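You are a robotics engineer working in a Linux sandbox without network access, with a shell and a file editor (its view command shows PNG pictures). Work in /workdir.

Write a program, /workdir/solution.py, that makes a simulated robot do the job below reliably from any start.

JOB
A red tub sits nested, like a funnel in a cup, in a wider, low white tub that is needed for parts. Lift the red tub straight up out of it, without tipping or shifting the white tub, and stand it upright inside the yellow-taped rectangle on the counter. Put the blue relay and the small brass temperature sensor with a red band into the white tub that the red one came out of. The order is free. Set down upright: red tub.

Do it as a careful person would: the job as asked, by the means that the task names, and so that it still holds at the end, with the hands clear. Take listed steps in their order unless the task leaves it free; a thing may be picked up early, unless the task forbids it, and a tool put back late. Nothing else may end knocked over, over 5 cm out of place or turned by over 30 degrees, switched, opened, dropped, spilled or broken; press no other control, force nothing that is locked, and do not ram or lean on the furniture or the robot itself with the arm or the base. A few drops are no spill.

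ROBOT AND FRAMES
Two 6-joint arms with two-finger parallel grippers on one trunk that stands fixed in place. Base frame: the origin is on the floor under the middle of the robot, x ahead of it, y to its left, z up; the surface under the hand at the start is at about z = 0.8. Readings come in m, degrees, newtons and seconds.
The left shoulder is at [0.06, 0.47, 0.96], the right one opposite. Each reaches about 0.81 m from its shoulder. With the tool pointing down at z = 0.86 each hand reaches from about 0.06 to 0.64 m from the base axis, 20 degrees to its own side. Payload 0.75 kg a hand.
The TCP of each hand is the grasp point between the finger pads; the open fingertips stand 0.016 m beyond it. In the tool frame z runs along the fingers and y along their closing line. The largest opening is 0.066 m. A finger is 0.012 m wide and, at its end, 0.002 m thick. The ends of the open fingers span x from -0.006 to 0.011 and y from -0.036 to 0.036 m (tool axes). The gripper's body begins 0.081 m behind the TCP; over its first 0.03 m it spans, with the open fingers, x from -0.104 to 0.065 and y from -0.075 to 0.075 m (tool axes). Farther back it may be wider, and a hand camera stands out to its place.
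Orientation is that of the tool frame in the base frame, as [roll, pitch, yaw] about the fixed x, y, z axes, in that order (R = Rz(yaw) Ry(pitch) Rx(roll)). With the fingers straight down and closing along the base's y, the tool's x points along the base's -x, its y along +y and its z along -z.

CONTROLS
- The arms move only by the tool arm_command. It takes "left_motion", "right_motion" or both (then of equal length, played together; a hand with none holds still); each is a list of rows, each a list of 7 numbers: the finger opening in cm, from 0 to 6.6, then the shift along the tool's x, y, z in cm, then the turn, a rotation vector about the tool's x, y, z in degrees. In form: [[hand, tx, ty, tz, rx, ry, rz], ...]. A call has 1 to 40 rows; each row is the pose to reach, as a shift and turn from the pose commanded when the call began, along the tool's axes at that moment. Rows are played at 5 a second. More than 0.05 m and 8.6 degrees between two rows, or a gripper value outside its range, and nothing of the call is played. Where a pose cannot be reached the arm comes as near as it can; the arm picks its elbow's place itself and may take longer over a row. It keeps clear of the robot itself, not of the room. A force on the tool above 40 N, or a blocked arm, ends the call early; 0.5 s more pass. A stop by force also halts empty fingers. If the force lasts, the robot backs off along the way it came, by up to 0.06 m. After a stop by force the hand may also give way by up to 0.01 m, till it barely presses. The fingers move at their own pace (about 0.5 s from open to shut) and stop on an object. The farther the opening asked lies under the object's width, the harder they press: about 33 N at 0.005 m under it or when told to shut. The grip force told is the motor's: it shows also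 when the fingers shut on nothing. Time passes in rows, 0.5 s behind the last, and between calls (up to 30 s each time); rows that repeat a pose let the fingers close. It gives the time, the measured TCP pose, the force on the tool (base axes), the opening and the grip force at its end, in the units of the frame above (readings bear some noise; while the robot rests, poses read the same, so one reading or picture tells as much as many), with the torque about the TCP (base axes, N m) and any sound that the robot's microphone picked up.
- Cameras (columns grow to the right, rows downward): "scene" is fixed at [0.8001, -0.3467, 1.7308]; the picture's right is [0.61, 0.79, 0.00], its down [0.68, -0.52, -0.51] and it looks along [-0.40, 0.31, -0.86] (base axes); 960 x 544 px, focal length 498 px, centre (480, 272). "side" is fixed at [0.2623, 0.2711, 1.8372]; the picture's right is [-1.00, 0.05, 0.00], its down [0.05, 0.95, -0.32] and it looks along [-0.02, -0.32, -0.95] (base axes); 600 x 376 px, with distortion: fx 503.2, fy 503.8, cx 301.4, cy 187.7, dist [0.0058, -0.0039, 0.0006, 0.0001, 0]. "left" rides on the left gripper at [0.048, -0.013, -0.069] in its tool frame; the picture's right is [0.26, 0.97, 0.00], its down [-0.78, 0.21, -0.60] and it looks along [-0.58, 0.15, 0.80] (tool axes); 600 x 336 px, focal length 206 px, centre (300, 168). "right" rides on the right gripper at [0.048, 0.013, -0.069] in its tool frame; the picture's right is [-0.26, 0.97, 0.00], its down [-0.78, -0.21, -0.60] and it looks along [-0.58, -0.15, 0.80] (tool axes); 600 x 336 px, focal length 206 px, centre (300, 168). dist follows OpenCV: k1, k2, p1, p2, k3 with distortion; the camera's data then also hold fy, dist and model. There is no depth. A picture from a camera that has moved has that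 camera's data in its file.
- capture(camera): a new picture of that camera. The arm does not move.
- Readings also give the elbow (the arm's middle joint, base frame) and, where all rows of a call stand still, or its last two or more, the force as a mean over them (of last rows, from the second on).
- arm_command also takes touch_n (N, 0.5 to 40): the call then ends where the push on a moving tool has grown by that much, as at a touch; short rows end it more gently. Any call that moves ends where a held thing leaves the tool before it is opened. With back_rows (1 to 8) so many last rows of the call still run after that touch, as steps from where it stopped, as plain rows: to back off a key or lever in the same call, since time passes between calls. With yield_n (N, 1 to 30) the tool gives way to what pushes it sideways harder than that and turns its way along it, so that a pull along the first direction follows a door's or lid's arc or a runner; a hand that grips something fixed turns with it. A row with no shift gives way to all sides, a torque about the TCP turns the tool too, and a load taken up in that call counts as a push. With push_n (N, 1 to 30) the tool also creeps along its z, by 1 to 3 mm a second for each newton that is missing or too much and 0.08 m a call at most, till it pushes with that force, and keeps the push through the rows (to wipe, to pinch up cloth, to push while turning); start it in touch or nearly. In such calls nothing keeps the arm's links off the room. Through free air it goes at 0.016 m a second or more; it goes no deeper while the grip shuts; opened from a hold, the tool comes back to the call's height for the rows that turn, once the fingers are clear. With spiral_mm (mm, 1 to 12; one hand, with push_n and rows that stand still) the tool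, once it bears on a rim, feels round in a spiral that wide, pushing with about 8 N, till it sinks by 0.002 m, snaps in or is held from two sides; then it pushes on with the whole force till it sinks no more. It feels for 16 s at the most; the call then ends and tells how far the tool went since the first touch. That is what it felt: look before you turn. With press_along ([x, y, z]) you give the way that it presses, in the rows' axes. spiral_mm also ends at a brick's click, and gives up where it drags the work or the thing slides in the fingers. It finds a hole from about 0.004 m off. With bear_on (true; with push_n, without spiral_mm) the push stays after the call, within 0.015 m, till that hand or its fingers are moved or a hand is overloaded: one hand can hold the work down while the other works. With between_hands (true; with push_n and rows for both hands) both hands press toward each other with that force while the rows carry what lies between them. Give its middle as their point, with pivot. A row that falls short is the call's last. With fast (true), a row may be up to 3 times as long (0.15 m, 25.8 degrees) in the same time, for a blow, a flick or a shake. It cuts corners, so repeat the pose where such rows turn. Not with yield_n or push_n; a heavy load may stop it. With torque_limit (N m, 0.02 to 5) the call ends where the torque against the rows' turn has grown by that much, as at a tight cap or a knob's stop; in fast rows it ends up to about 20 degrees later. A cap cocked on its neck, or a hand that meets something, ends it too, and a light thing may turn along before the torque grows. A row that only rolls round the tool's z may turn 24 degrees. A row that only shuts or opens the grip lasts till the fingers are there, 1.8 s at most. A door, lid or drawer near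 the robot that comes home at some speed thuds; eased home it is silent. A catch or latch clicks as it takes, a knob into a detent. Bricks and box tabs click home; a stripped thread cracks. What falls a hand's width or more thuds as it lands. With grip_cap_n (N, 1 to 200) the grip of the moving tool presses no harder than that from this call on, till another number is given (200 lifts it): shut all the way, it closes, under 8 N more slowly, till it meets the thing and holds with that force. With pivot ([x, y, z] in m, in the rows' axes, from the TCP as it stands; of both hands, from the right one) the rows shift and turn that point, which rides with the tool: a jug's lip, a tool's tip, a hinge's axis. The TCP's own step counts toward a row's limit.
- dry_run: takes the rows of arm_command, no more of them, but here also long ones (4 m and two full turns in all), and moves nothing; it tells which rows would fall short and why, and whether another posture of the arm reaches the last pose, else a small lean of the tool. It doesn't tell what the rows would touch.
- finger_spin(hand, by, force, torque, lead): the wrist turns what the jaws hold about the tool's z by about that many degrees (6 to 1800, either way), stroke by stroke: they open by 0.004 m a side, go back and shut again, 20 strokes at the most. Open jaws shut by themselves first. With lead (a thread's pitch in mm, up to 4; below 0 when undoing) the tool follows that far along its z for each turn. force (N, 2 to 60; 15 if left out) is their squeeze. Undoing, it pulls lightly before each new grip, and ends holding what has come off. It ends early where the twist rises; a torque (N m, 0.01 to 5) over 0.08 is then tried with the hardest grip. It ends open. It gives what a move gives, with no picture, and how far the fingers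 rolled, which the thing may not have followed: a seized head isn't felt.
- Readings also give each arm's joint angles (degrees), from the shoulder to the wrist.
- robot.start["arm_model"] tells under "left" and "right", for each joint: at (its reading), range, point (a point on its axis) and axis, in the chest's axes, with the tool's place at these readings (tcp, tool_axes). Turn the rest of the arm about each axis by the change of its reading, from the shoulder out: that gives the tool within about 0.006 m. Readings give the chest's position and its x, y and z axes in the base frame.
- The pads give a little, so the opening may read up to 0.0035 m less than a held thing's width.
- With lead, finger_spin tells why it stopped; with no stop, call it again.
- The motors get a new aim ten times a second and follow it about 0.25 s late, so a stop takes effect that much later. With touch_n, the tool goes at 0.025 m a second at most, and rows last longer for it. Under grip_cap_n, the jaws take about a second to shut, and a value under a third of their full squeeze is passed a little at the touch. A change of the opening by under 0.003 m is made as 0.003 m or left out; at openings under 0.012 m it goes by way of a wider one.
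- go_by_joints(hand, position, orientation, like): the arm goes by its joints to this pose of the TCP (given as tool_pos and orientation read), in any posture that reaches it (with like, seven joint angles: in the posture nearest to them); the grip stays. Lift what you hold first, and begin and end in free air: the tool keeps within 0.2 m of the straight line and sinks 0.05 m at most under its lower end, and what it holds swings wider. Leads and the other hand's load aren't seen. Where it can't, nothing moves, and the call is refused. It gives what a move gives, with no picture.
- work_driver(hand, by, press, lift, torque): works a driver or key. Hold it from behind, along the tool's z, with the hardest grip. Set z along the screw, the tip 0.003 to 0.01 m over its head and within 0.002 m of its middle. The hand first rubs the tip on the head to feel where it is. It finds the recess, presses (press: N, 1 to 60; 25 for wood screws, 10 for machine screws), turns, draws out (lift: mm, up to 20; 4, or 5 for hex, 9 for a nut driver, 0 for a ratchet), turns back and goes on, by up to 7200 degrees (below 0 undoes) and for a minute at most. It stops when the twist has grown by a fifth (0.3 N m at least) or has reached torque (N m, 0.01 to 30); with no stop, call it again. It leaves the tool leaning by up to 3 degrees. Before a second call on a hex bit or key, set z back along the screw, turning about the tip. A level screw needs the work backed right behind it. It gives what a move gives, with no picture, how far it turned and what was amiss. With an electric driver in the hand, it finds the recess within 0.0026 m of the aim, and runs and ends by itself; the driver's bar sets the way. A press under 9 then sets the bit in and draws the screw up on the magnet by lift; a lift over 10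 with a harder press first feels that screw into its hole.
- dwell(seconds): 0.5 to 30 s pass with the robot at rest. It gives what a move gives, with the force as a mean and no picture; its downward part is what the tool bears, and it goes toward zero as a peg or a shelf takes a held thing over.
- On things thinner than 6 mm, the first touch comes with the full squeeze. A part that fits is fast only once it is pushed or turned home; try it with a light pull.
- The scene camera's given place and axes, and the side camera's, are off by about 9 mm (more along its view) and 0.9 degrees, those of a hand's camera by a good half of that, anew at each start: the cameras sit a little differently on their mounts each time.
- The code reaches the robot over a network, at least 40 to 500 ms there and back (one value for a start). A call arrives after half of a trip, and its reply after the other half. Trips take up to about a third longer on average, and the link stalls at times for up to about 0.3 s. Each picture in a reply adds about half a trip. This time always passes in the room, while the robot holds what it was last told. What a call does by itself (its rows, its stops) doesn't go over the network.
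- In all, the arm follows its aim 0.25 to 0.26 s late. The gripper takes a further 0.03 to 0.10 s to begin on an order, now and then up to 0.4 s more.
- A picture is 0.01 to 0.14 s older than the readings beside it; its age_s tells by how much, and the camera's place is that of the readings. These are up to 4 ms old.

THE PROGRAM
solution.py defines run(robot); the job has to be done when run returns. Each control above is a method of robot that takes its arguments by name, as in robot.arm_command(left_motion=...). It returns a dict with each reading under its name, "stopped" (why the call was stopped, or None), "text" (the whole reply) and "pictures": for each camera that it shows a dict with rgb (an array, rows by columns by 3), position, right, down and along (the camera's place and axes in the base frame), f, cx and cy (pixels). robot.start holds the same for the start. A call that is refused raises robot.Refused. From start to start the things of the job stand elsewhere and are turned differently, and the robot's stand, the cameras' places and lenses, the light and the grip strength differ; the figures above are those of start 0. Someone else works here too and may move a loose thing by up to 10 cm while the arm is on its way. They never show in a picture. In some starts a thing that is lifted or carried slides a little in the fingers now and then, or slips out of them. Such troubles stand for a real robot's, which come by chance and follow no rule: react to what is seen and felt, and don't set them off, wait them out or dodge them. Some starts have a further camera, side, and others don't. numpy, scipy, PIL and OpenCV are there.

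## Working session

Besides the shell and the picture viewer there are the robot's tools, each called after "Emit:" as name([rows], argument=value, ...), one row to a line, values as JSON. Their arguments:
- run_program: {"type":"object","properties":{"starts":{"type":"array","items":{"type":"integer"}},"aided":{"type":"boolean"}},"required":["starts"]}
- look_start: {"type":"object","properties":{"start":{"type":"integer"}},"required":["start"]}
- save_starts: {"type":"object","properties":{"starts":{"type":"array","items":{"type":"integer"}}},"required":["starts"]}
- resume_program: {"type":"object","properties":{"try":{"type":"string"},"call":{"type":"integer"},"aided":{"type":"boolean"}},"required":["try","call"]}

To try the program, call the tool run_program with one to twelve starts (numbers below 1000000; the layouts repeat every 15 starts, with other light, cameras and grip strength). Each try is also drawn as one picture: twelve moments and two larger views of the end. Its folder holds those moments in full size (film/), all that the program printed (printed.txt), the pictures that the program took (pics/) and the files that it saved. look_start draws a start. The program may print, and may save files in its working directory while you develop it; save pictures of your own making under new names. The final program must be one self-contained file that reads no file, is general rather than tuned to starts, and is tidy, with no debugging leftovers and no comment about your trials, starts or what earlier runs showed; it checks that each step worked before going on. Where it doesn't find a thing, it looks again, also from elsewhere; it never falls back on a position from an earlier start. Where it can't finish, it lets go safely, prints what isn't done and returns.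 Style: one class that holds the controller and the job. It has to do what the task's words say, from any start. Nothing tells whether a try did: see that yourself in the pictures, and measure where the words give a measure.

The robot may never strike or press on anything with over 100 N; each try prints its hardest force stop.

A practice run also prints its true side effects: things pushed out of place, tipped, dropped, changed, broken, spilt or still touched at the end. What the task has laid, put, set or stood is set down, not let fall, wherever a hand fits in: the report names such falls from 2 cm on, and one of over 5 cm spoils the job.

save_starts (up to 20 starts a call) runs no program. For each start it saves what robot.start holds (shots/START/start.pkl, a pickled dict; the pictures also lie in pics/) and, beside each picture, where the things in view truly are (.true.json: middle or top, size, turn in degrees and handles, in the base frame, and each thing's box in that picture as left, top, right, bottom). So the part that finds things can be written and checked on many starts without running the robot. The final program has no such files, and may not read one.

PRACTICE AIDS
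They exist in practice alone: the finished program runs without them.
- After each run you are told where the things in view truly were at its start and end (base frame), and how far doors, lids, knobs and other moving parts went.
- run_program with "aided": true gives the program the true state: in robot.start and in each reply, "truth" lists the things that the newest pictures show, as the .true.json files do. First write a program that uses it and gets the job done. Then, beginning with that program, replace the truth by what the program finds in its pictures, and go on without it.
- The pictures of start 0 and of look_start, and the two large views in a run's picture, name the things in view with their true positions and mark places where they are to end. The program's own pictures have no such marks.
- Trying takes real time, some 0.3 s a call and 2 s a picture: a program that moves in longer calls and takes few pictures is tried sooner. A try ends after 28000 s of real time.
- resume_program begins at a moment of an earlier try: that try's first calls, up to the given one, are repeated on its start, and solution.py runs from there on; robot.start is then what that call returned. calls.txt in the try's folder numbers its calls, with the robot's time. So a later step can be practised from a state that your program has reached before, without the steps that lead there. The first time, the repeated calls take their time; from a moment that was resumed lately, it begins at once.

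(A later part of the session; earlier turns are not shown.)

```bash
cd /workdir && cat src/a_head.py
```

```text
"""Lift the red tub out of the white one, stand it in the taped rectangle, and put the
blue relay and the temperature sensor into the white tub.

Lengths are in metres and angles in radians unless a name or a comment says otherwise.
"""
from itertools import chain, product
from types import SimpleNamespace

import cv2
import numpy as np
from scipy.ndimage import map_coordinates
from scipy.optimize import least_squares, minimize
from scipy.spatial.transform import Rotation

HANDS = ("left", "right")
UP = np.array([0.0, 0.0, 1.0])
DEG = np.pi / 180

# The arm: waist, shoulder and elbow, then a spherical wrist.
UPPER_ARM = np.array([0.0596, 0.0, 0.3])
FOREARM = 0.3
WRIST_TO_TCP = 0.1998
JOINT_LOW = np.radians([-100, -60, 41, -110, 14, -168])
JOINT_HIGH = np.radians([100, 66, 165, 110, 120, 168])
# How far friction leaves each joint from its aim while it turns forward and backward.
LAGS = np.radians([[-0.15, -0.8, -0.5, -0.1, -0.27, -0.15], [0.2, 1.2, 0.6, 0.1, 0.27, 0.15]])
LAG_RANGE = 0.8 * DEG
LONGEST_ROW, MOST_ROWS = 0.047, 40

# The fingers, in the tool frame, with y counted outward from half the opening.
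WIDE_OPEN = 0.066
TIP = np.array([0.0023, 0.0, 0.016])
FINGER_EDGES = np.array([[[7.1, 1.7, 16.0], [14.5, 18.0, -20.7]],
                         [[-23.3, 5.8, -40.7], [-2.6, 0.0, 16.0]],
                         [[-2.6, 0.0, 16.0], [7.1, 0.0, 16.0]]]) / 1000
FINGER = np.array([[[-2.6, 0, 16], [7.1, 0, 16], [7.1, 1.7, 16], [-2.6, 1.7, 16]],
                   [[-27.4, 7, -52], [20.8, 7, -52], [20.8, 32, -52], [-27.4, 32, -52]]]) / 1000
GRIPPER = np.array([[-104, -75, -81], [65, -75, -81], [65, 75, -81], [-104, 75, -81]]) / 1000
FINGER_COLOUR = np.array([1.06, 1.0, 0.93])
CAMERA = np.array([[35, -35, -76], [68, -35, -58], [68, 35, -58], [35, 35, -76]]) / 1000

# The things of the job.
COUNTER = 0.8
TRAVEL_HEIGHT = COUNTER + 0.16
WORK_MIDDLE, WORK_RADIUS = np.array([0.42, 0.0, COUNTER]), 0.45
TAPE_HALF = np.array([0.125, 0.09])
TAPE_WIDTH = 0.01
RED_TUB, WHITE_TUB, RELAY, SENSOR = "red tub", "white tub", "blue relay", "temperature sensor"
# Tints: red over green, green over blue, and whiteness.
RED, BRASS, BLUE, WHITE = (0.33, 0.03, 0), (0.08, 0.17, 0), (-0.09, -0.18, 0), (0, 0, 0.9)
TUBS = {RED_TUB: SimpleNamespace(tint=RED, radius=0.037, foot=0.032, height=0.085),
        WHITE_TUB: SimpleNamespace(tint=WHITE, radius=0.0487, foot=0.04, height=0.067)}
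WALL, FLOOR = 0.002, 0.004
# A part lies along its y axis. Its pieces: tint, number of sides, and (y, distance of the sides) in mm.
PARTS = {SENSOR: SimpleNamespace(width=0.021, height=0.018, grip_depth=0.006, roll=14, pieces=[
             (RED, 10, [(4.5, 7.8), (13, 7.8), (16, 5)]), (BRASS, 6, [(16, 1.9), (26, 1.9)]),
             (BRASS, 6, [(-4.5, 9.5), (4.5, 9.5)]), (BRASS, 10, [(-19.5, 3), (-17.5, 4.5), (-12, 6.2), (-4.5, 6.2)])]),
         RELAY: SimpleNamespace(width=0.028, height=0.026, grip_depth=-0.002, roll=10, pieces=[
             (BLUE, 4, [(-13, 13.5), (0, 13.5), (13, 13.5)]), (BRASS, 8, [(13, 9), (23.5, 9)])])}
GOALS = {RED_TUB: "upright inside the taped rectangle", SENSOR: "in the white tub", RELAY: "in the white tub"}

# The handling.
CARRY_HEIGHT = COUNTER + 0.125
APPROACH = 0.035
PINCH_DEPTH = 0.032
MOST_SAG = 0.018
TUB_LIFT = 0.088
RELEASE_ROOM = 0.0045
ATTEMPTS, ROUNDS = 7, 3


class TubJob:
    """The controller of both arms and the job that it does."""

    def __init__(self, robot):
        self.robot = robot
        self.reading = robot.start
        self.troubles = (RuntimeError, ValueError, cv2.error, robot.Refused)
        self.arms = {}
        for hand in HANDS:
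            shoulder = np.add(robot.start["chest position"], robot.start["arm_model"][hand]["point"][1])
            self.arms[hand] = SimpleNamespace(
                shoulder=shoulder, opening=WIDE_OPEN, aim=None, aim_known=True, calibrated=False, load=None, lags=LAGS,
                # Joint offsets (6), shift of the base (3), camera mount (6), edge blur (1).
                errors=np.zeros(16), finger_edges=[], tape_edges=[])
            self.arms[hand].aim = self.read_joints(hand)
        self.fixed = {name: np.zeros(7) for name in robot.start["pictures"] if name not in HANDS}
        self.gains = {name: np.ones(3) for name in (*self.fixed, *HANDS)}
        self.pieces = {name: self.build_pieces(part) for name, part in PARTS.items()}
        self.tape = None
        self.places = {}
        self.overviews = []
        self.nested = True
        self.grips = 0
        self.failed_grasps = []

    # ------------------------------------------------------------------ geometry

    @staticmethod
    def turn(vector):
        """The rotation matrix of a rotation vector."""
        return cv2.Rodrigues(np.array(vector, float))[0]

    @staticmethod
    def heading(angle):
        return np.array([np.cos(angle), np.sin(angle), 0.0])

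    @classmethod
    def pointing(cls, yaw, lean=(0.0, 0.0)):
        """Tool axes with the fingers down and the camera facing yaw, the tips leaning along lean."""
        return cls.turn([lean[1], -lean[0], 0]) @ cls.turn(UP * yaw) @ np.diag([-1.0, 1.0, -1.0])

    @classmethod
    def placed(cls, points, place):
        """Points of a thing in the base frame, for its place (x, y, z of its foot, yaw)."""
        return points @ cls.turn(UP * place[3]).T + place[:3]

    @staticmethod
    def ring(radius, height, count=48):
        angles = np.arange(count) * 2 * np.pi / count
        return np.c_[radius * np.cos(angles), radius * np.sin(angles), np.full(count, height)]

    # ---------------------------------------------------------------- kinematics

    def forward(self, hand, q):
        axes = self.turn([0, 0, q[0]]) @ self.turn([0, q[1], 0])
        point = self.arms[hand].shoulder + axes @ UPPER_ARM
        axes = axes @ self.turn([0, q[2], 0])
        point = point + axes[:, 2] * FOREARM
        axes = axes @ self.turn([0, 0, q[3]]) @ self.turn([0, q[4], 0]) @ self.turn([0, 0, q[5]])
        return point + axes[:, 2] * WRIST_TO_TCP, axes

    def inverse(self, hand, point, axes):
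        wrist = point - axes[:, 2] * WRIST_TO_TCP - self.arms[hand].shoulder
        upper, crank = np.linalg.norm(UPPER_ARM), np.arctan2(UPPER_ARM[0], UPPER_ARM[2])
        bend = np.arccos(np.clip((wrist @ wrist - upper**2 - FOREARM**2) / (2 * upper * FOREARM), -1, 1))
        waist = np.arctan2(wrist[1], wrist[0])
        shoulder = (np.arctan2(np.hypot(*wrist[:2]), wrist[2]) - crank
                    - np.arctan2(FOREARM * np.sin(bend), upper + FOREARM * np.cos(bend)))
        rest = (self.turn([0, 0, waist]) @ self.turn([0, shoulder + bend + crank, 0])).T @ axes
        return np.array([waist, shoulder, bend + crank, np.arctan2(rest[1, 2], rest[0, 2]),
                         np.arccos(np.clip(rest[2, 2], -1, 1)), np.arctan2(rest[2, 1], -rest[2, 0])])

    def read_joints(self, hand):
        axes = Rotation.from_euler("xyz", self.reading[hand + "_orientation"], degrees=True).as_matrix()
        return self.inverse(hand, np.array(self.reading[hand + "_tool_pos"]), axes)

    def true_pose(self, hand, q=None, errors=None):
        """Where the tool truly is at these joint readings, by the arm's calibration."""
        q = self.read_joints(hand) if q is None else q
        errors = self.arms[hand].errors if errors is None else errors
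        point, axes = self.forward(hand, q + errors[:6])
        return point + errors[6:9], axes

    def joints_for(self, hand, point, axes):
        errors = self.arms[hand].errors
        return self.inverse(hand, point - errors[6:9], axes) - errors[:6]

    def reaches(self, hand, point, axes, margin=0.0):
        q = self.joints_for(hand, point, axes)
        return bool(np.all(q >= JOINT_LOW + margin) and np.all(q <= JOINT_HIGH - margin))

    def bearing(self, hand, point):
        """The direction from a hand's shoulder to a point."""
        way = point[:2] - self.arms[hand].shoulder[:2]
        return np.arctan2(way[1], way[0])

    def within_reach(self, hand, point, axes):
        """These tool axes, leant outward by as little as it takes to reach the point."""
        outward = np.cross(self.heading(self.bearing(hand, point)), UP)
        for lean in np.arange(0, 62, 2) * DEG:
            leant = self.turn(outward * lean) @ axes
            if self.reaches(hand, point, leant):
                return leant
        raise RuntimeError(f"the {hand} hand does not reach {np.round(point, 3)}")

    # -------------------------------------------------------------------- motion

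    def call(self, control, **arguments):
        reply = getattr(self.robot, control)(**arguments)
        if "time" in reply:
            self.reading = reply
        return reply

    @staticmethod
    def require(condition, complaint):
        if not condition:
            raise RuntimeError(complaint)

    def gap(self, hand):
        return self.reading[hand + "_finger_gap"]

    def check_hold(self, hand):
        load = self.arms[hand].load
        if load and self.gap(hand) < 0.3 * load.gap:
            self.arms[hand].load = None
            point, axes = self.true_pose(hand)
            self.places[load.name] = np.r_[(point + axes @ load.foot)[:2], COUNTER, 0]
            raise RuntimeError(f"the {load.name} slipped out of the {hand} hand")

    def play(self, hand, path, learn=True):
        """Follow a path of joint angles, aiming each joint past its goal by what friction takes."""
        arm = self.arms[hand]
        reached = self.read_joints(hand)
        lag, way, aims = reached - arm.aim, np.zeros(6), [arm.aim]
        for q in path:
            moves = abs(q - reached) > 0.06 * DEG
            way = np.where(moves, np.sign(q - reached), way)
            lag = np.where(moves, np.where(way > 0, *arm.lags), lag)
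            reached = np.where(moves, q, reached)
            step = np.linalg.norm(self.forward(hand, q - lag)[0] - self.forward(hand, aims[-1])[0])
            aims.extend(np.linspace(aims[-1], q - lag, 2 + int(step / LONGEST_ROW))[1:])
        for first in range(1, len(aims), MOST_ROWS):
            origin, axes = self.forward(hand, arm.aim)
            batch = aims[first:first + MOST_ROWS]
            rows = [np.r_[arm.opening * 100, (point - origin) @ axes * 100,
                          Rotation.from_matrix(axes.T @ goal).as_rotvec(degrees=True)].tolist()
                    for point, goal in (self.forward(hand, aim) for aim in batch)]
            reply = self.call("arm_command", **{hand + "_motion": rows})
            arm.aim = batch[-1]
            if reply["stopped"] or np.max(abs(self.read_joints(hand) - arm.aim)) > 4 * DEG:
                arm.aim, arm.aim_known = self.read_joints(hand), False
                return False
        if learn:
            miss = np.clip(self.read_joints(hand) - path[-1], -0.5 * DEG, 0.5 * DEG)
            arm.lags = np.clip(arm.lags + 0.6 * miss * [way > 0, way < 0], LAGS - LAG_RANGE, LAGS + LAG_RANGE)
        return True

    def move(self, hand, point, axes, speed=0.1, straight=True, learn=True):
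        """Ease the tool to a pose, in a straight line or else by its joints. False if it was stopped."""
        start, goal = self.read_joints(hand), self.joints_for(hand, point, axes)
        origin, origin_axes = self.true_pose(hand)
        swing = Rotation.from_matrix(axes @ origin_axes.T).as_rotvec()
        count = 2 + int(max(np.linalg.norm(point - origin) / (0.2 * speed), np.max(abs(goal - start)) / (3.2 * DEG),
                            np.linalg.norm(swing) / (3.2 * DEG)))
        shares = np.r_[0.5 - 0.5 * np.cos(np.pi * np.arange(1, count + 1) / count), 1]
        if straight:
            path = [self.joints_for(hand, origin + (point - origin) * share, self.turn(swing * share) @ origin_axes)
                    for share in shares]
        else:
            path = [start + (goal - start) * share for share in shares]
        return self.play(hand, path, learn)

    def go(self, hand, point, axes, speed=0.06, straight=True):
        """Move, and make sure that the hand got there with its load."""
        arrived = self.move(hand, point, axes, speed, straight)
        self.check_hold(hand)
        self.require(arrived, f"the {hand} arm was stopped on its way")

    def settle(self, hand, point, axes, speed=0.04):
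        """Go to a pose and take up what friction has left of the way."""
        for _ in range(4):
            self.go(hand, point, axes, speed)
            if np.linalg.norm(self.true_pose(hand)[0] - point) < 0.0015:
                break

    def rise(self, hand, height, speed=0.06):
        point, axes = self.true_pose(hand)
        if point[2] < height - 0.008:
            point[2] = height
            self.go(hand, point, self.within_reach(hand, point, axes), speed)

    def travel(self, hand, point, axes, height=TRAVEL_HEIGHT):
        """Go up to a height, across, and down to a pose."""
        arm = self.arms[hand]
        self.rise(hand, height)
        if not arm.aim_known:
            arm.aim = self.read_joints(hand)
            reply = self.call("go_by_joints", hand=hand, position=self.reading[hand + "_tool_pos"],
                              orientation=self.reading[hand + "_orientation"])
            arm.aim_known = not reply["stopped"]
        above = np.r_[point[:2], max(point[2], height)]
        self.go(hand, above, self.within_reach(hand, above, axes), 0.08 if arm.load else 0.13, straight=False)
        if point[2] < height:
            self.go(hand, point, axes)

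    def set_fingers(self, hand, opening):
        arm = self.arms[hand]
        arm.opening = opening
        for _ in range(2):
            if not self.call("arm_command", **{hand + "_motion": [[opening * 100, 0, 0, 0, 0, 0, 0]] * 4})["stopped"]:
                break
            arm.aim, arm.aim_known = self.read_joints(hand), False

    def park(self, hand):
        point = self.arms[hand].shoulder + [0.26, 0.0, 0.1]
        if np.linalg.norm(self.true_pose(hand)[0] - point) > 0.04:
            self.travel(hand, point, self.pointing(0.0))

    def use(self, hand):
        """Make room for one hand and have it ready."""
        self.park(HANDS[1 - HANDS.index(hand)])
        if not self.arms[hand].calibrated:
            self.calibrate(hand)

    # ------------------------------------------------------------------- cameras

    def look(self, name):
        """A new picture with its camera; a hand camera's place is kept in the tool frame too."""
        picture = self.call("capture", camera=name)["pictures"][name]
        axes = Rotation.from_matrix(np.array([picture[key] for key in ("right", "down", "along")]).T).as_matrix()
        rgb = np.asarray(picture["rgb"], np.float32)
        rgb = rgb * np.float32(self.gains[name]) ** (1 - 0.6 * rgb.mean(2, keepdims=True) / 255)
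        view = SimpleNamespace(name=name, rgb=rgb, focal=np.array([picture["f"], picture.get("fy", picture["f"])]),
                               centre=np.array([picture["cx"], picture["cy"]]) - 0.5,
                               given=(np.array(picture["position"], float), axes))
        if name in HANDS:
            view.joints, view.gap, view.load = self.read_joints(name), self.gap(name), self.arms[name].load
            point, tool = self.forward(name, view.joints)
            view.given = ((view.given[0] - point) @ tool, tool.T @ axes)
        view.pose = self.camera_pose(view)
        return view

    def mount(self, view, errors):
        return view.given[0] + errors[:3], self.turn(errors[3:6]) @ view.given[1]

    def camera_pose(self, view, errors=None):
        if view.name not in HANDS:
            return self.mount(view, self.fixed[view.name] if errors is None else errors)
        errors = self.arms[view.name].errors if errors is None else errors
        point, tool = self.true_pose(view.name, view.joints, errors)
        place, axes = self.mount(view, errors[9:15])
        return point + tool @ place, tool @ axes

    @staticmethod
    def project(view, points, pose=None):
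        place, axes = view.pose if pose is None else pose
        local = (points - place) @ axes
        return local[..., :2] / np.maximum(local[..., 2:], 0.004) * view.focal + view.centre

    @staticmethod
    def on_level(view, pixels, height):
        """Where the rays through these pixels come down to a height."""
        place, axes = view.pose
        rays = (pixels - view.centre) / view.focal @ axes.T[:2] + axes[:, 2]
        return place + rays * (height - place[2]) / np.minimum(rays[..., 2:], -0.01)

    @staticmethod
    def sample(image, pixels):
        return map_coordinates(image, [pixels[..., 1], pixels[..., 0]], order=1, mode="nearest")

    @classmethod
    def find_edges(cls, image, pixels, normals, reach, contrast):
        """The steepest fall of the image along each normal, and whether there is a clear one."""
        steps = np.arange(-reach - 1, reach + 1.01, 0.25)
        profile = cls.sample(image, pixels[:, None] + steps[:, None] * normals[:, None])
        fall, steps = profile[:, :-8] - profile[:, 8:], steps[4:-4]
        best, peak = steps[fall.argmax(1)], fall.max(1)
        weight = np.maximum(fall - 0.6 * peak[:, None], 0) * (abs(steps - best[:, None]) < 2.1) + 1e-9
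        shift = (weight * steps).sum(1) / weight.sum(1)
        inside = np.all((pixels > 3) & (pixels < np.array(image.shape[::-1]) - 4), axis=1)
        return pixels + shift[:, None] * normals, inside & (peak > contrast) & (abs(best) < reach)

    def normals(self, view, points, tangents, pose=None):
        along = self.project(view, points + 1e-4 * tangents, pose) - self.project(view, points, pose)
        return along[:, ::-1] * [-1, 1] / (np.linalg.norm(along, axis=1, keepdims=True) + 1e-12)

    def unhidden(self, view):
        """1 where the picture is not covered by the hand's own fingers or by what they hold."""
        covered = np.zeros(view.rgb.shape[:2], np.uint8)
        if view.name in HANDS:
            pose = self.mount(view, self.arms[view.name].errors[9:15])
            finger = np.vstack([*FINGER, FINGER[1] + [0.002, 0, -0.015]]) + [0, view.gap / 2, 0]
            for body in [finger, finger * [1, -1, 1]] + ([view.load.corners] if view.load else []):
                cv2.fillConvexPoly(covered, cv2.convexHull(np.int32(np.round(self.project(view, body, pose)))), 1)
        return 1 - np.float32(cv2.dilate(covered, np.ones((7, 7), np.uint8)))

    @staticmethod
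    def coloured(view, hue, spread, saturation, value):
        """Pixels within spread of a hue (degrees), at least so saturated and so bright."""
        hsv = cv2.cvtColor(view.rgb / 255, cv2.COLOR_RGB2HSV)
        off = abs((hsv[..., 0] - hue + 180) % 360 - 180)
        return np.uint8((off < spread) & (hsv[..., 1] > saturation) & (hsv[..., 2] > value))

    @staticmethod
    def blobs(mask, smallest):
        """The pixels (column, row) of each connected patch of a mask."""
        count, labels, stats, _ = cv2.connectedComponentsWithStats(mask)
        return [np.argwhere(labels == label)[:, ::-1].astype(float)
                for label in range(1, count) if stats[label, cv2.CC_STAT_AREA] >= smallest]

    # --------------------------------------------------------------- calibration

    def tape_pixels(self, view):
        return self.coloured(view, 50, 16, 0.45, 0.35)

    def tape_distance(self, points, tape):
        """Signed distance of points on the counter from the middle line of the tape."""
        local = (points - tape[:3]) @ self.turn(UP * tape[3])
        return np.max(abs(local[..., :2]) - (TAPE_HALF - TAPE_WIDTH / 2), axis=-1)

    def find_tape(self, view):
        """The place of the taped rectangle, or None."""
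        best, best_count = None, 0
        patches = [self.on_level(view, blob, COUNTER) for blob in self.blobs(self.tape_pixels(view), 30)]
        patches = [patch for patch in patches if 0.1 < np.ptp(patch, axis=0).max() < 0.36]
        for index, patch in enumerate(patches):
            for other in patches[index:]:
                points = patch if other is patch else np.vstack([patch, other])
                middle, size, angle = cv2.minAreaRect(np.float32(points[:, :2]))
                tape = np.r_[middle, COUNTER, (angle + 90 * (size[0] < size[1])) * DEG]
                near = abs(self.tape_distance(points, tape)) < 0.015
                fits = np.all(abs(np.sort(size)[::-1] / (2 * TAPE_HALF) - 1) < 0.15) and near.mean() > 0.75
                if fits and near.sum() > best_count:
                    best, best_count = tape, near.sum()
        return best

    def tape_outline(self):
        """Points and tangents along the outer and inner edge of the tape."""
        points, tangents = [], []
        for half, sense in ((TAPE_HALF, 1), (TAPE_HALF - TAPE_WIDTH, -1)):
            corners = self.placed(np.array([[1, 1, 0], [-1, 1, 0], [-1, -1, 0], [1, -1, 0]]) * [*half, 0], self.tape)
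            for first, second in zip(corners, np.roll(corners, -1, axis=0)):
                points.append(first + (second - first) * np.linspace(0.08, 0.92, 20)[:, None])
                tangents.append(np.tile(sense * (second - first) / np.linalg.norm(second - first), (20, 1)))
        return np.vstack(points), np.vstack(tangents)

    def measure_tape(self, view):
        """The tape's edges in a picture as (view, points, pixels, normals), or None if too little shows."""
        pixels = np.argwhere(self.tape_pixels(view))[:, ::-1].astype(float)
        pixels = pixels[abs(self.tape_distance(self.on_level(view, pixels, COUNTER), self.tape)) < 0.07]
        if len(pixels) < 100:
            return None
        pixels = pixels[::1 + len(pixels) // 600]
        trial = SimpleNamespace(**vars(view))

        def shifted(change):
            return view.pose[0] + change[:3], self.turn(change[3:]) @ view.pose[1]

        def off_tape(change):
            trial.pose = shifted(change)
            distance = self.tape_distance(self.on_level(trial, pixels, COUNTER), self.tape)
            return np.r_[np.arctan(distance / scale), change[:3] / 0.01, change[3:] / 0.1]

        change = np.zeros(6)
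        for scale in (0.04, 0.015, 0.008):
            change = least_squares(off_tape, change, x_scale=0.01, max_nfev=25).x
        pose = shifted(change)
        points, tangents = self.tape_outline()
        expected, normals = self.project(view, points, pose), self.normals(view, points, tangents, pose)
        found, clear = self.find_edges(view.rgb @ np.float32([0.5, 0.5, -1]), expected, normals, 3, 25)
        clear &= self.sample(self.unhidden(view), found) > 0.99
        return (view, points[clear], found[clear], normals[clear]) if clear.sum() > 60 else None

    def edge_misfit(self, edges, pose, blur):
        """Softly limited distances in pixels between measured edges and their model."""
        view, points, pixels, normals = edges
        miss = ((self.project(view, points, pose) - pixels) * normals).sum(1) + 100 * blur
        return miss / (1 + 4 * miss**2) ** 0.25

    def calibrate_fixed(self, view):
        """Line a fixed camera up with the tape."""
        edges = self.measure_tape(view)
        if edges is not None:
            spread = np.r_[[0.008] * 3, [0.7 * DEG] * 3, 0.01]
            self.fixed[view.name] = least_squares(
                lambda errors: np.r_[self.edge_misfit(edges, self.camera_pose(view, errors), errors[6]),
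                                     0.5 * errors / spread], np.zeros(7), x_scale=0.01).x
            view.pose = self.camera_pose(view)

    @staticmethod
    def finger_outline(gap):
        """Points and tangents along the edges by which the hand camera sees the fingers."""
        points, tangents = [], []
        for side in (-1, 1):
            for (first, second), shares in zip(FINGER_EDGES, (np.linspace(0.03, 0.8, 14), np.linspace(0, 0.97, 24),
                                                              np.linspace(0.2, 0.75, 4))):
                points.append((first + (second - first) * shares[:, None] + [0, gap / 2, 0]) * [1, side, 1])
                tangents.append(np.tile(side * (second - first) * [1, side, 1], (len(shares), 1)))
        return np.vstack(points), np.vstack(tangents)

    def measure_fingers(self, hand, views):
        """Find how the camera sits on its mount from the dark fingers' outline. False if it is unclear."""
        arm = self.arms[hand]
        shifts = np.mgrid[-14:15, -14:15, -14:15].reshape(3, -1).T / 1000
        score = np.zeros(len(shifts))
        for view in views:
            points, tangents = self.finger_outline(view.gap)
            normals = self.normals(view, points, tangents, view.given)
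            light = cv2.GaussianBlur(16 * np.sqrt(view.rgb.max(2) + 4), (0, 0), 1.5)
            pixels = self.project(view, points - shifts[:, None], view.given)
            step = self.sample(light, pixels - 3 * normals) - self.sample(light, pixels + 3 * normals)
            score += np.clip(step, -20, 60).mean(1)
        arm.errors[9:15] = np.r_[shifts[score.argmax()], 0, 0, 0]
        for reach in (7, 4, 3):
            arm.finger_edges, shares = [], []
            for view in views:
                pose = self.mount(view, arm.errors[9:15])
                points, tangents = self.finger_outline(view.gap)
                normals = self.normals(view, points, tangents, pose)
                found, clear = self.find_edges(view.rgb.mean(2), self.project(view, points, pose), normals, reach, 10)
                arm.finger_edges.append((view, points[clear], found[clear], normals[clear]))
                shares.append(clear.mean())
            self.fit_arm(hand)
        return np.mean(shares) > 0.6

    def balance_colours(self, view):
        """Take the colour cast out of a hand camera's pictures, by the grey of its fingers."""
        pose = self.mount(view, self.arms[view.name].errors[9:15])
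        fingers = np.zeros(view.rgb.shape[:2], np.uint8)
        for outline in np.split(self.finger_outline(view.gap)[0], 2):
            cv2.fillConvexPoly(fingers, cv2.convexHull(np.int32(self.project(view, outline, pose))), 1)
        colour = view.rgb[cv2.erode(fingers, np.ones((9, 9), np.uint8)) > 0].mean(0) + 1
        self.gains[view.name] *= np.clip(FINGER_COLOUR * colour[1] / colour, 0.6, 1.6)

    def fit_arm(self, hand):
        """Fit the arm's errors to all edges of the fingers and the tape that its camera has measured.

        A far view hardly tells height from tilt, so the tool's height is kept close to its reading.
        """
        arm = self.arms[hand]
        spread = np.r_[np.radians([1.5, 0.5, 0.5, 3, 3, 3]), 0.015, 0.015, 0.004, [0.005] * 3, [0.4 * DEG] * 3, 0.01]
        low = [self.inverse(hand, np.r_[arm.shoulder[:2] + [reach, 0], COUNTER], self.pointing(0.0))
               for reach in (0.35, 0.55)]

        def misfit(errors):
            fingers = [self.edge_misfit(edges, self.mount(edges[0], errors[9:15]), 0) for edges in arm.finger_edges]
            tape = [self.edge_misfit(edges, self.camera_pose(edges[0], errors), errors[15]) for edges in arm.tape_edges]
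            heights = np.array([self.true_pose(hand, q, errors)[0][2] - COUNTER for q in low])
            return np.concatenate(fingers + tape + [heights / 0.0004, 0.5 * errors / spread])

        arm.errors = least_squares(misfit, arm.errors, x_scale=0.01, max_nfev=40).x

    def calibrate(self, hand):
        """Find the true pose of a hand and its camera from its own fingers and from the tape."""
        arm = self.arms[hand]
        inward = -np.sign(arm.shoulder[1])
        for bearing in (20 * DEG * inward, -10 * DEG * inward, 40 * DEG * inward):
            outward = self.heading(bearing)
            arm.opening = 0.03
            self.move(hand, arm.shoulder + 0.45 * outward + 0.17 * UP, self.pointing(bearing, 60 * DEG * outward),
                      0.13, straight=False)
            narrow = self.look(hand)
            self.set_fingers(hand, WIDE_OPEN)
            if self.measure_fingers(hand, [narrow, self.look(hand)]):
                break
        else:
            raise RuntimeError(f"the {hand} camera does not show its fingers")
        self.balance_colours(narrow)
        bearing = self.bearing(hand, self.tape)
        distance = np.linalg.norm(self.tape[:2] - arm.shoulder[:2])
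        for swing, yaw, height in ((0, 0, 0.28), (15, -40, 0.2), (-15, 40, 0.22), (25, -75, 0.17)):
            swing, yaw = np.radians([swing, yaw]) * inward * (1 if distance < 0.7 else 0.4)
            outward = self.heading(bearing + swing)
            point = np.r_[arm.shoulder[:2], COUNTER + height] + min(distance - 0.1, 0.55) * outward
            self.move(hand, point, self.within_reach(hand, point, self.pointing(bearing + yaw)), 0.13, straight=False)
            edges = self.measure_tape(self.look(hand))
            if edges is not None:
                arm.tape_edges.append(edges)
                self.fit_arm(hand)
        if len(arm.tape_edges) < 2:
            raise RuntimeError(f"the {hand} camera does not find the taped rectangle")
        arm.calibrated = True
```

```bash
cd /workdir && cat src/b_see.py
```

```text
    # ---------------------------------------------------------------- perception

    @classmethod
    def build_pieces(cls, part):
        """A part's convex pieces, as (tint, corners) about the middle of its foot."""
        pieces = []
        for tint, sides, profile in part.pieces:
            section = cls.ring(1 / np.cos(np.pi / sides), 0, sides) @ cls.turn(UP * np.pi / sides)
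            corners = np.vstack([section[:, [0, 2, 1]] * size + [0, along, 0] for along, size in profile])
            pieces.append((tint, corners / 1000 + UP * part.height / 2))
        return pieces

    @staticmethod
    def tints(view):
        red, green, blue = np.moveaxis(view.rgb, 2, 0)
        total = red + green + blue + 60
        return np.dstack([(red - green) / total, (green - blue) / total, view.rgb.min(2) / 255])

    @staticmethod
    def amount(tints, tint):
        """How much of one tint there is in each of these, from 0 to 1."""
        tint = np.float32(tint)
        along = tints @ tint
        across = tints[..., 0] * tint[1] - tints[..., 1] * tint[0]
        return np.clip((along - 1.3 * abs(across)) / (tint @ tint), 0, 1)

    def from_above(self, view, image, middle, count, step):
        """An image laid out on a level grid round a point, where the view shows it, and the grid."""
        offsets = np.arange(-count, count + 1) * step
        grid = middle + np.dstack([*np.meshgrid(offsets, offsets), np.zeros((len(offsets),) * 2)])
        pixels = np.float32(np.clip(self.project(view, grid), -9, 9999))
        shown = cv2.remap(self.unhidden(view), pixels, None, cv2.INTER_LINEAR) > 0.99
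        return cv2.remap(image, pixels, None, cv2.INTER_LINEAR), shown, grid

    def match(self, view, tints, name, guess):
        """Fit a part's drawn look to the picture, from a guess of the ground below its first piece.

        Returns the likeness (up to 1) and the part's place.
        """
        pieces = self.pieces[name]
        pivot = pieces[0][1].mean(0)
        level, step = guess[2] + pivot[2], 0.001
        seen, shown, grid = self.from_above(view, tints, np.r_[guess[:2], level], 46, step)
        amounts = {tint: self.amount(seen, tint) for tint, _ in pieces[:2 if name == SENSOR else 1]}
        blur = max(0.7, 0.9 * np.linalg.norm(view.pose[0] - guess) / view.focal[0] / step)
        band = cv2.getStructuringElement(cv2.MORPH_ELLIPSE, (13, 13))

        def place(change):
            yaw = change[2] * 7.5 * DEG
            return np.r_[guess[:2] + change[:2] * step - (self.turn(UP * yaw) @ pivot)[:2], guess[2], yaw]

        def unlike(change):
            drawn, trial = np.full(seen.shape, 100, np.uint8), place(change)
            shapes = [(tint, self.placed(corners, trial)) for tint, corners in pieces]
            for tint, corners in sorted(shapes, key=lambda shape: -np.linalg.norm(shape[1].mean(0) - view.pose[0])):
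                flat = (self.on_level(view, self.project(view, corners), level) - grid[0, 0])[:, :2] / step
                cv2.fillConvexPoly(drawn, cv2.convexHull(np.int32(np.clip(flat, -999, 999) * 16)),
                                   [100 + 250 * value for value in tint], cv2.LINE_AA, 4)
            inside = np.any(drawn != 100, axis=2)
            share = np.sum(inside & shown) / max(inside.sum(), 1)
            if share < 0.3:
                return 0.0
            near = (cv2.dilate(np.uint8(inside), band) > 0) & shown
            model = (cv2.GaussianBlur(np.float32(drawn), (0, 0), blur)[near] - 100) / 250
            trust = min(1, 0.6 + share / 2)
            for tint, amount in amounts.items():
                expected = self.amount(model, tint)
                trust *= min(1, expected @ amount[near] / (0.33 * expected @ expected + 1e-9))
            model, actual = (model - model.mean(0))[:, :2], (seen[near] - seen[near].mean(0))[:, :2]
            return -trust * np.sum(model * actual) / np.sqrt(np.sum(model**2) * np.sum(actual**2) + 1e-9)

        def refine(start):
            return minimize(unlike, start, method="Nelder-Mead", options=dict(
                initial_simplex=start + 4 * np.eye(4, 3) - 1, xatol=0.15, fatol=0.002, maxfev=100)).x

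        best = np.zeros(3)
        for _ in range(2):
            best = refine(min((best + [0, 0, yaw] for yaw in range(0, 48, 3)), key=unlike))
        if name == RELAY:
            best = min([refine(best + [0, 0, yaw]) for yaw in (0, 12, 24, 36)], key=unlike)
        return -unlike(best), place(best)

    def find_part(self, view, name, middle, radius):
        """A part's place by the best fit at the most striking patches of its tint round a point, or None."""
        tint, corners = self.pieces[name][0]
        size, step, rise = np.ptp(corners[:, 0]), 0.003, UP * corners[:, 2].mean()
        tints = self.tints(view)
        seen, shown, grid = self.from_above(view, self.amount(tints, tint), middle + rise,
                                            int(radius / step) + 20, step)

        def mean(width):
            return (cv2.GaussianBlur(seen * shown, (0, 0), width / step)
                    / (cv2.GaussianBlur(np.float32(shown), (0, 0), width / step) + 0.05))

        contrast = (mean(0.25 * size) - mean(0.8 * size)) * shown
        peaks = (contrast == cv2.dilate(contrast, np.ones((int(1.5 * size / step) | 1,) * 2))) & (contrast > 0.08)
        peaks &= np.linalg.norm(grid[..., :2] - middle[:2], axis=2) < radius
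        best = grid[peaks][np.argsort(-contrast[peaks])[:10]]
        likeness, place = max((self.match(view, tints, name, point - rise) for point in best),
                              key=lambda fit: fit[0], default=(0, None))
        return place if likeness > 0.55 or likeness > 0.4 and not self.nested and self.in_white_tub(place) else None

    def find_tub(self, view, name, middle, radius):
        """A tub's place by the circle round a point along which its tint falls off most evenly, or None."""
        tub, step = TUBS[name], 0.002
        seen, shown, grid = self.from_above(view, self.amount(self.tints(view), tub.tint), middle + UP * tub.height,
                                            int(radius / step) + 30, step)
        seen = np.where(shown, seen, np.nan)
        falls = []
        for outward in self.ring(1, 0, 32):
            inner, outer = (np.roll(seen, -np.int32(np.round(outward[:2] * distance / step)), (1, 0))
                            for distance in (tub.radius - 0.003, tub.radius + 0.004))
            outline = (view.pose[0] - grid) @ outward < tub.radius + 0.01
            falls.append(np.where(outline, np.clip(inner - outer, -0.1, 0.4), np.nan))
        score = np.nansum(falls, axis=0) / (np.isfinite(falls).sum(0) + 5)
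        score *= np.linalg.norm(grid[..., :2] - middle[:2], axis=2) < radius
        place = np.r_[grid.reshape(-1, 3)[cv2.blur(score, (3, 3)).argmax()] - UP * tub.height, 0]
        if score.max() < 0.21:
            return None
        return self.fit_rim(view, name, place) if view.name in HANDS else place

    def rim_in_outline(self, view, tub, middle):
        """The outward directions in which a tub's rim, and not its wall, bounds it in a view."""
        outward = self.ring(1, 0, 90)
        return outward[outward @ (view.pose[0] - middle) < tub.radius + 0.01]

    def fit_rim(self, view, name, place):
        """A tub's place refined by the edge of its rim, or None if no such rim shows there."""
        tub = TUBS[name]
        image = view.rgb.min(2) if name == WHITE_TUB else view.rgb[..., 0] - view.rgb[..., 1]
        outward = self.rim_in_outline(view, tub, place[:3])
        rim = place[:3] + UP * tub.height + tub.radius * outward
        change = np.zeros(3)
        for reach in (9, 5, 3):
            points = rim + [*change[:2], 0]
            normals = self.normals(view, points, np.cross(UP, outward))
            pixels, clear = self.find_edges(image, self.project(view, points), normals, reach, 20)
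            clear &= self.sample(self.unhidden(view), pixels) > 0.99

            def misfit(change):
                edges = (view, rim[clear] + [*change[:2], 0], pixels[clear], normals[clear])
                return np.r_[self.edge_misfit(edges, view.pose, change[2]), change / [0.02, 0.02, 0.007]]

            fit = least_squares(misfit, change, x_scale=0.01)
            change = fit.x
        return place + [*change[:2], 0, 0] if np.sum(abs(fit.fun[:-3]) < 0.7) >= 24 else None

    def measure_sag(self, hand):
        """How far the red tub has slid down in the fingers, by its rim in the hand's picture."""
        view, tub = self.look(hand), TUBS[RED_TUB]
        point, axes = self.true_pose(hand)
        middle, sags = point + axes @ view.load.foot + UP * tub.height, np.arange(0, 0.05, 0.001)
        outward = self.rim_in_outline(view, tub, middle)
        red = self.amount(self.tints(view), tub.tint)
        inner, outer = (self.sample(red, self.project(view, middle + radius * outward - UP * sags[:, None, None]))
                        for radius in (tub.radius - 0.003, tub.radius + 0.002))
        return sags[np.clip(inner - 2 * outer, 0, 0.5).sum(1).argmax()]
```

```bash
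cd /workdir && ls runs | tail -20 && cat mk.sh && ls dev && ls runs/022* && sed -n 1,80p runs/022_start202/printed.txt | cut -c1-220
```

```text
019_start1
019_start24
019_start29
019_start32
019_start33
019_start34
020_start36
020_start37
021_start200
021_start201
021_start202
021_start203
021_start204
021_start205
021_start206
021_start207
021_start208
021_start209
022_start202
022_start207
cat src/a_head.py src/b_see.py src/c_job.py dev/devlog.py dev/${1:-e4}.py > solution.py && python -m py_compile solution.py
an.py
base.py
c1.py
c2.py
devlog.py
e1.py
e10.py
e11.py
e2.py
e3.py
e4.py
e5.py
e6.py
e7.py
e8.py
e9.py
ed.py
f1.pkl
f1.py
fake.py
geo.py
k1.py
k2.py
k3.pkl
k3.py
k4.py
lv.py
sheet.py
t1.py
t10.py
t11.py
t12.py
t13.py
t14.py
t2.py
t3.py
t4.py
t5.py
t6.py
t7.py
t8.py
t9.py
tr.py
vs.py
runs/022_start202:
calls.txt
dev.txt
film
film.png
log.pkl
pics
printed.txt
solution.py

runs/022_start207:
calls.txt
dev.txt
film
film.png
log.pkl
pics
printed.txt
solution.py
Done.
```

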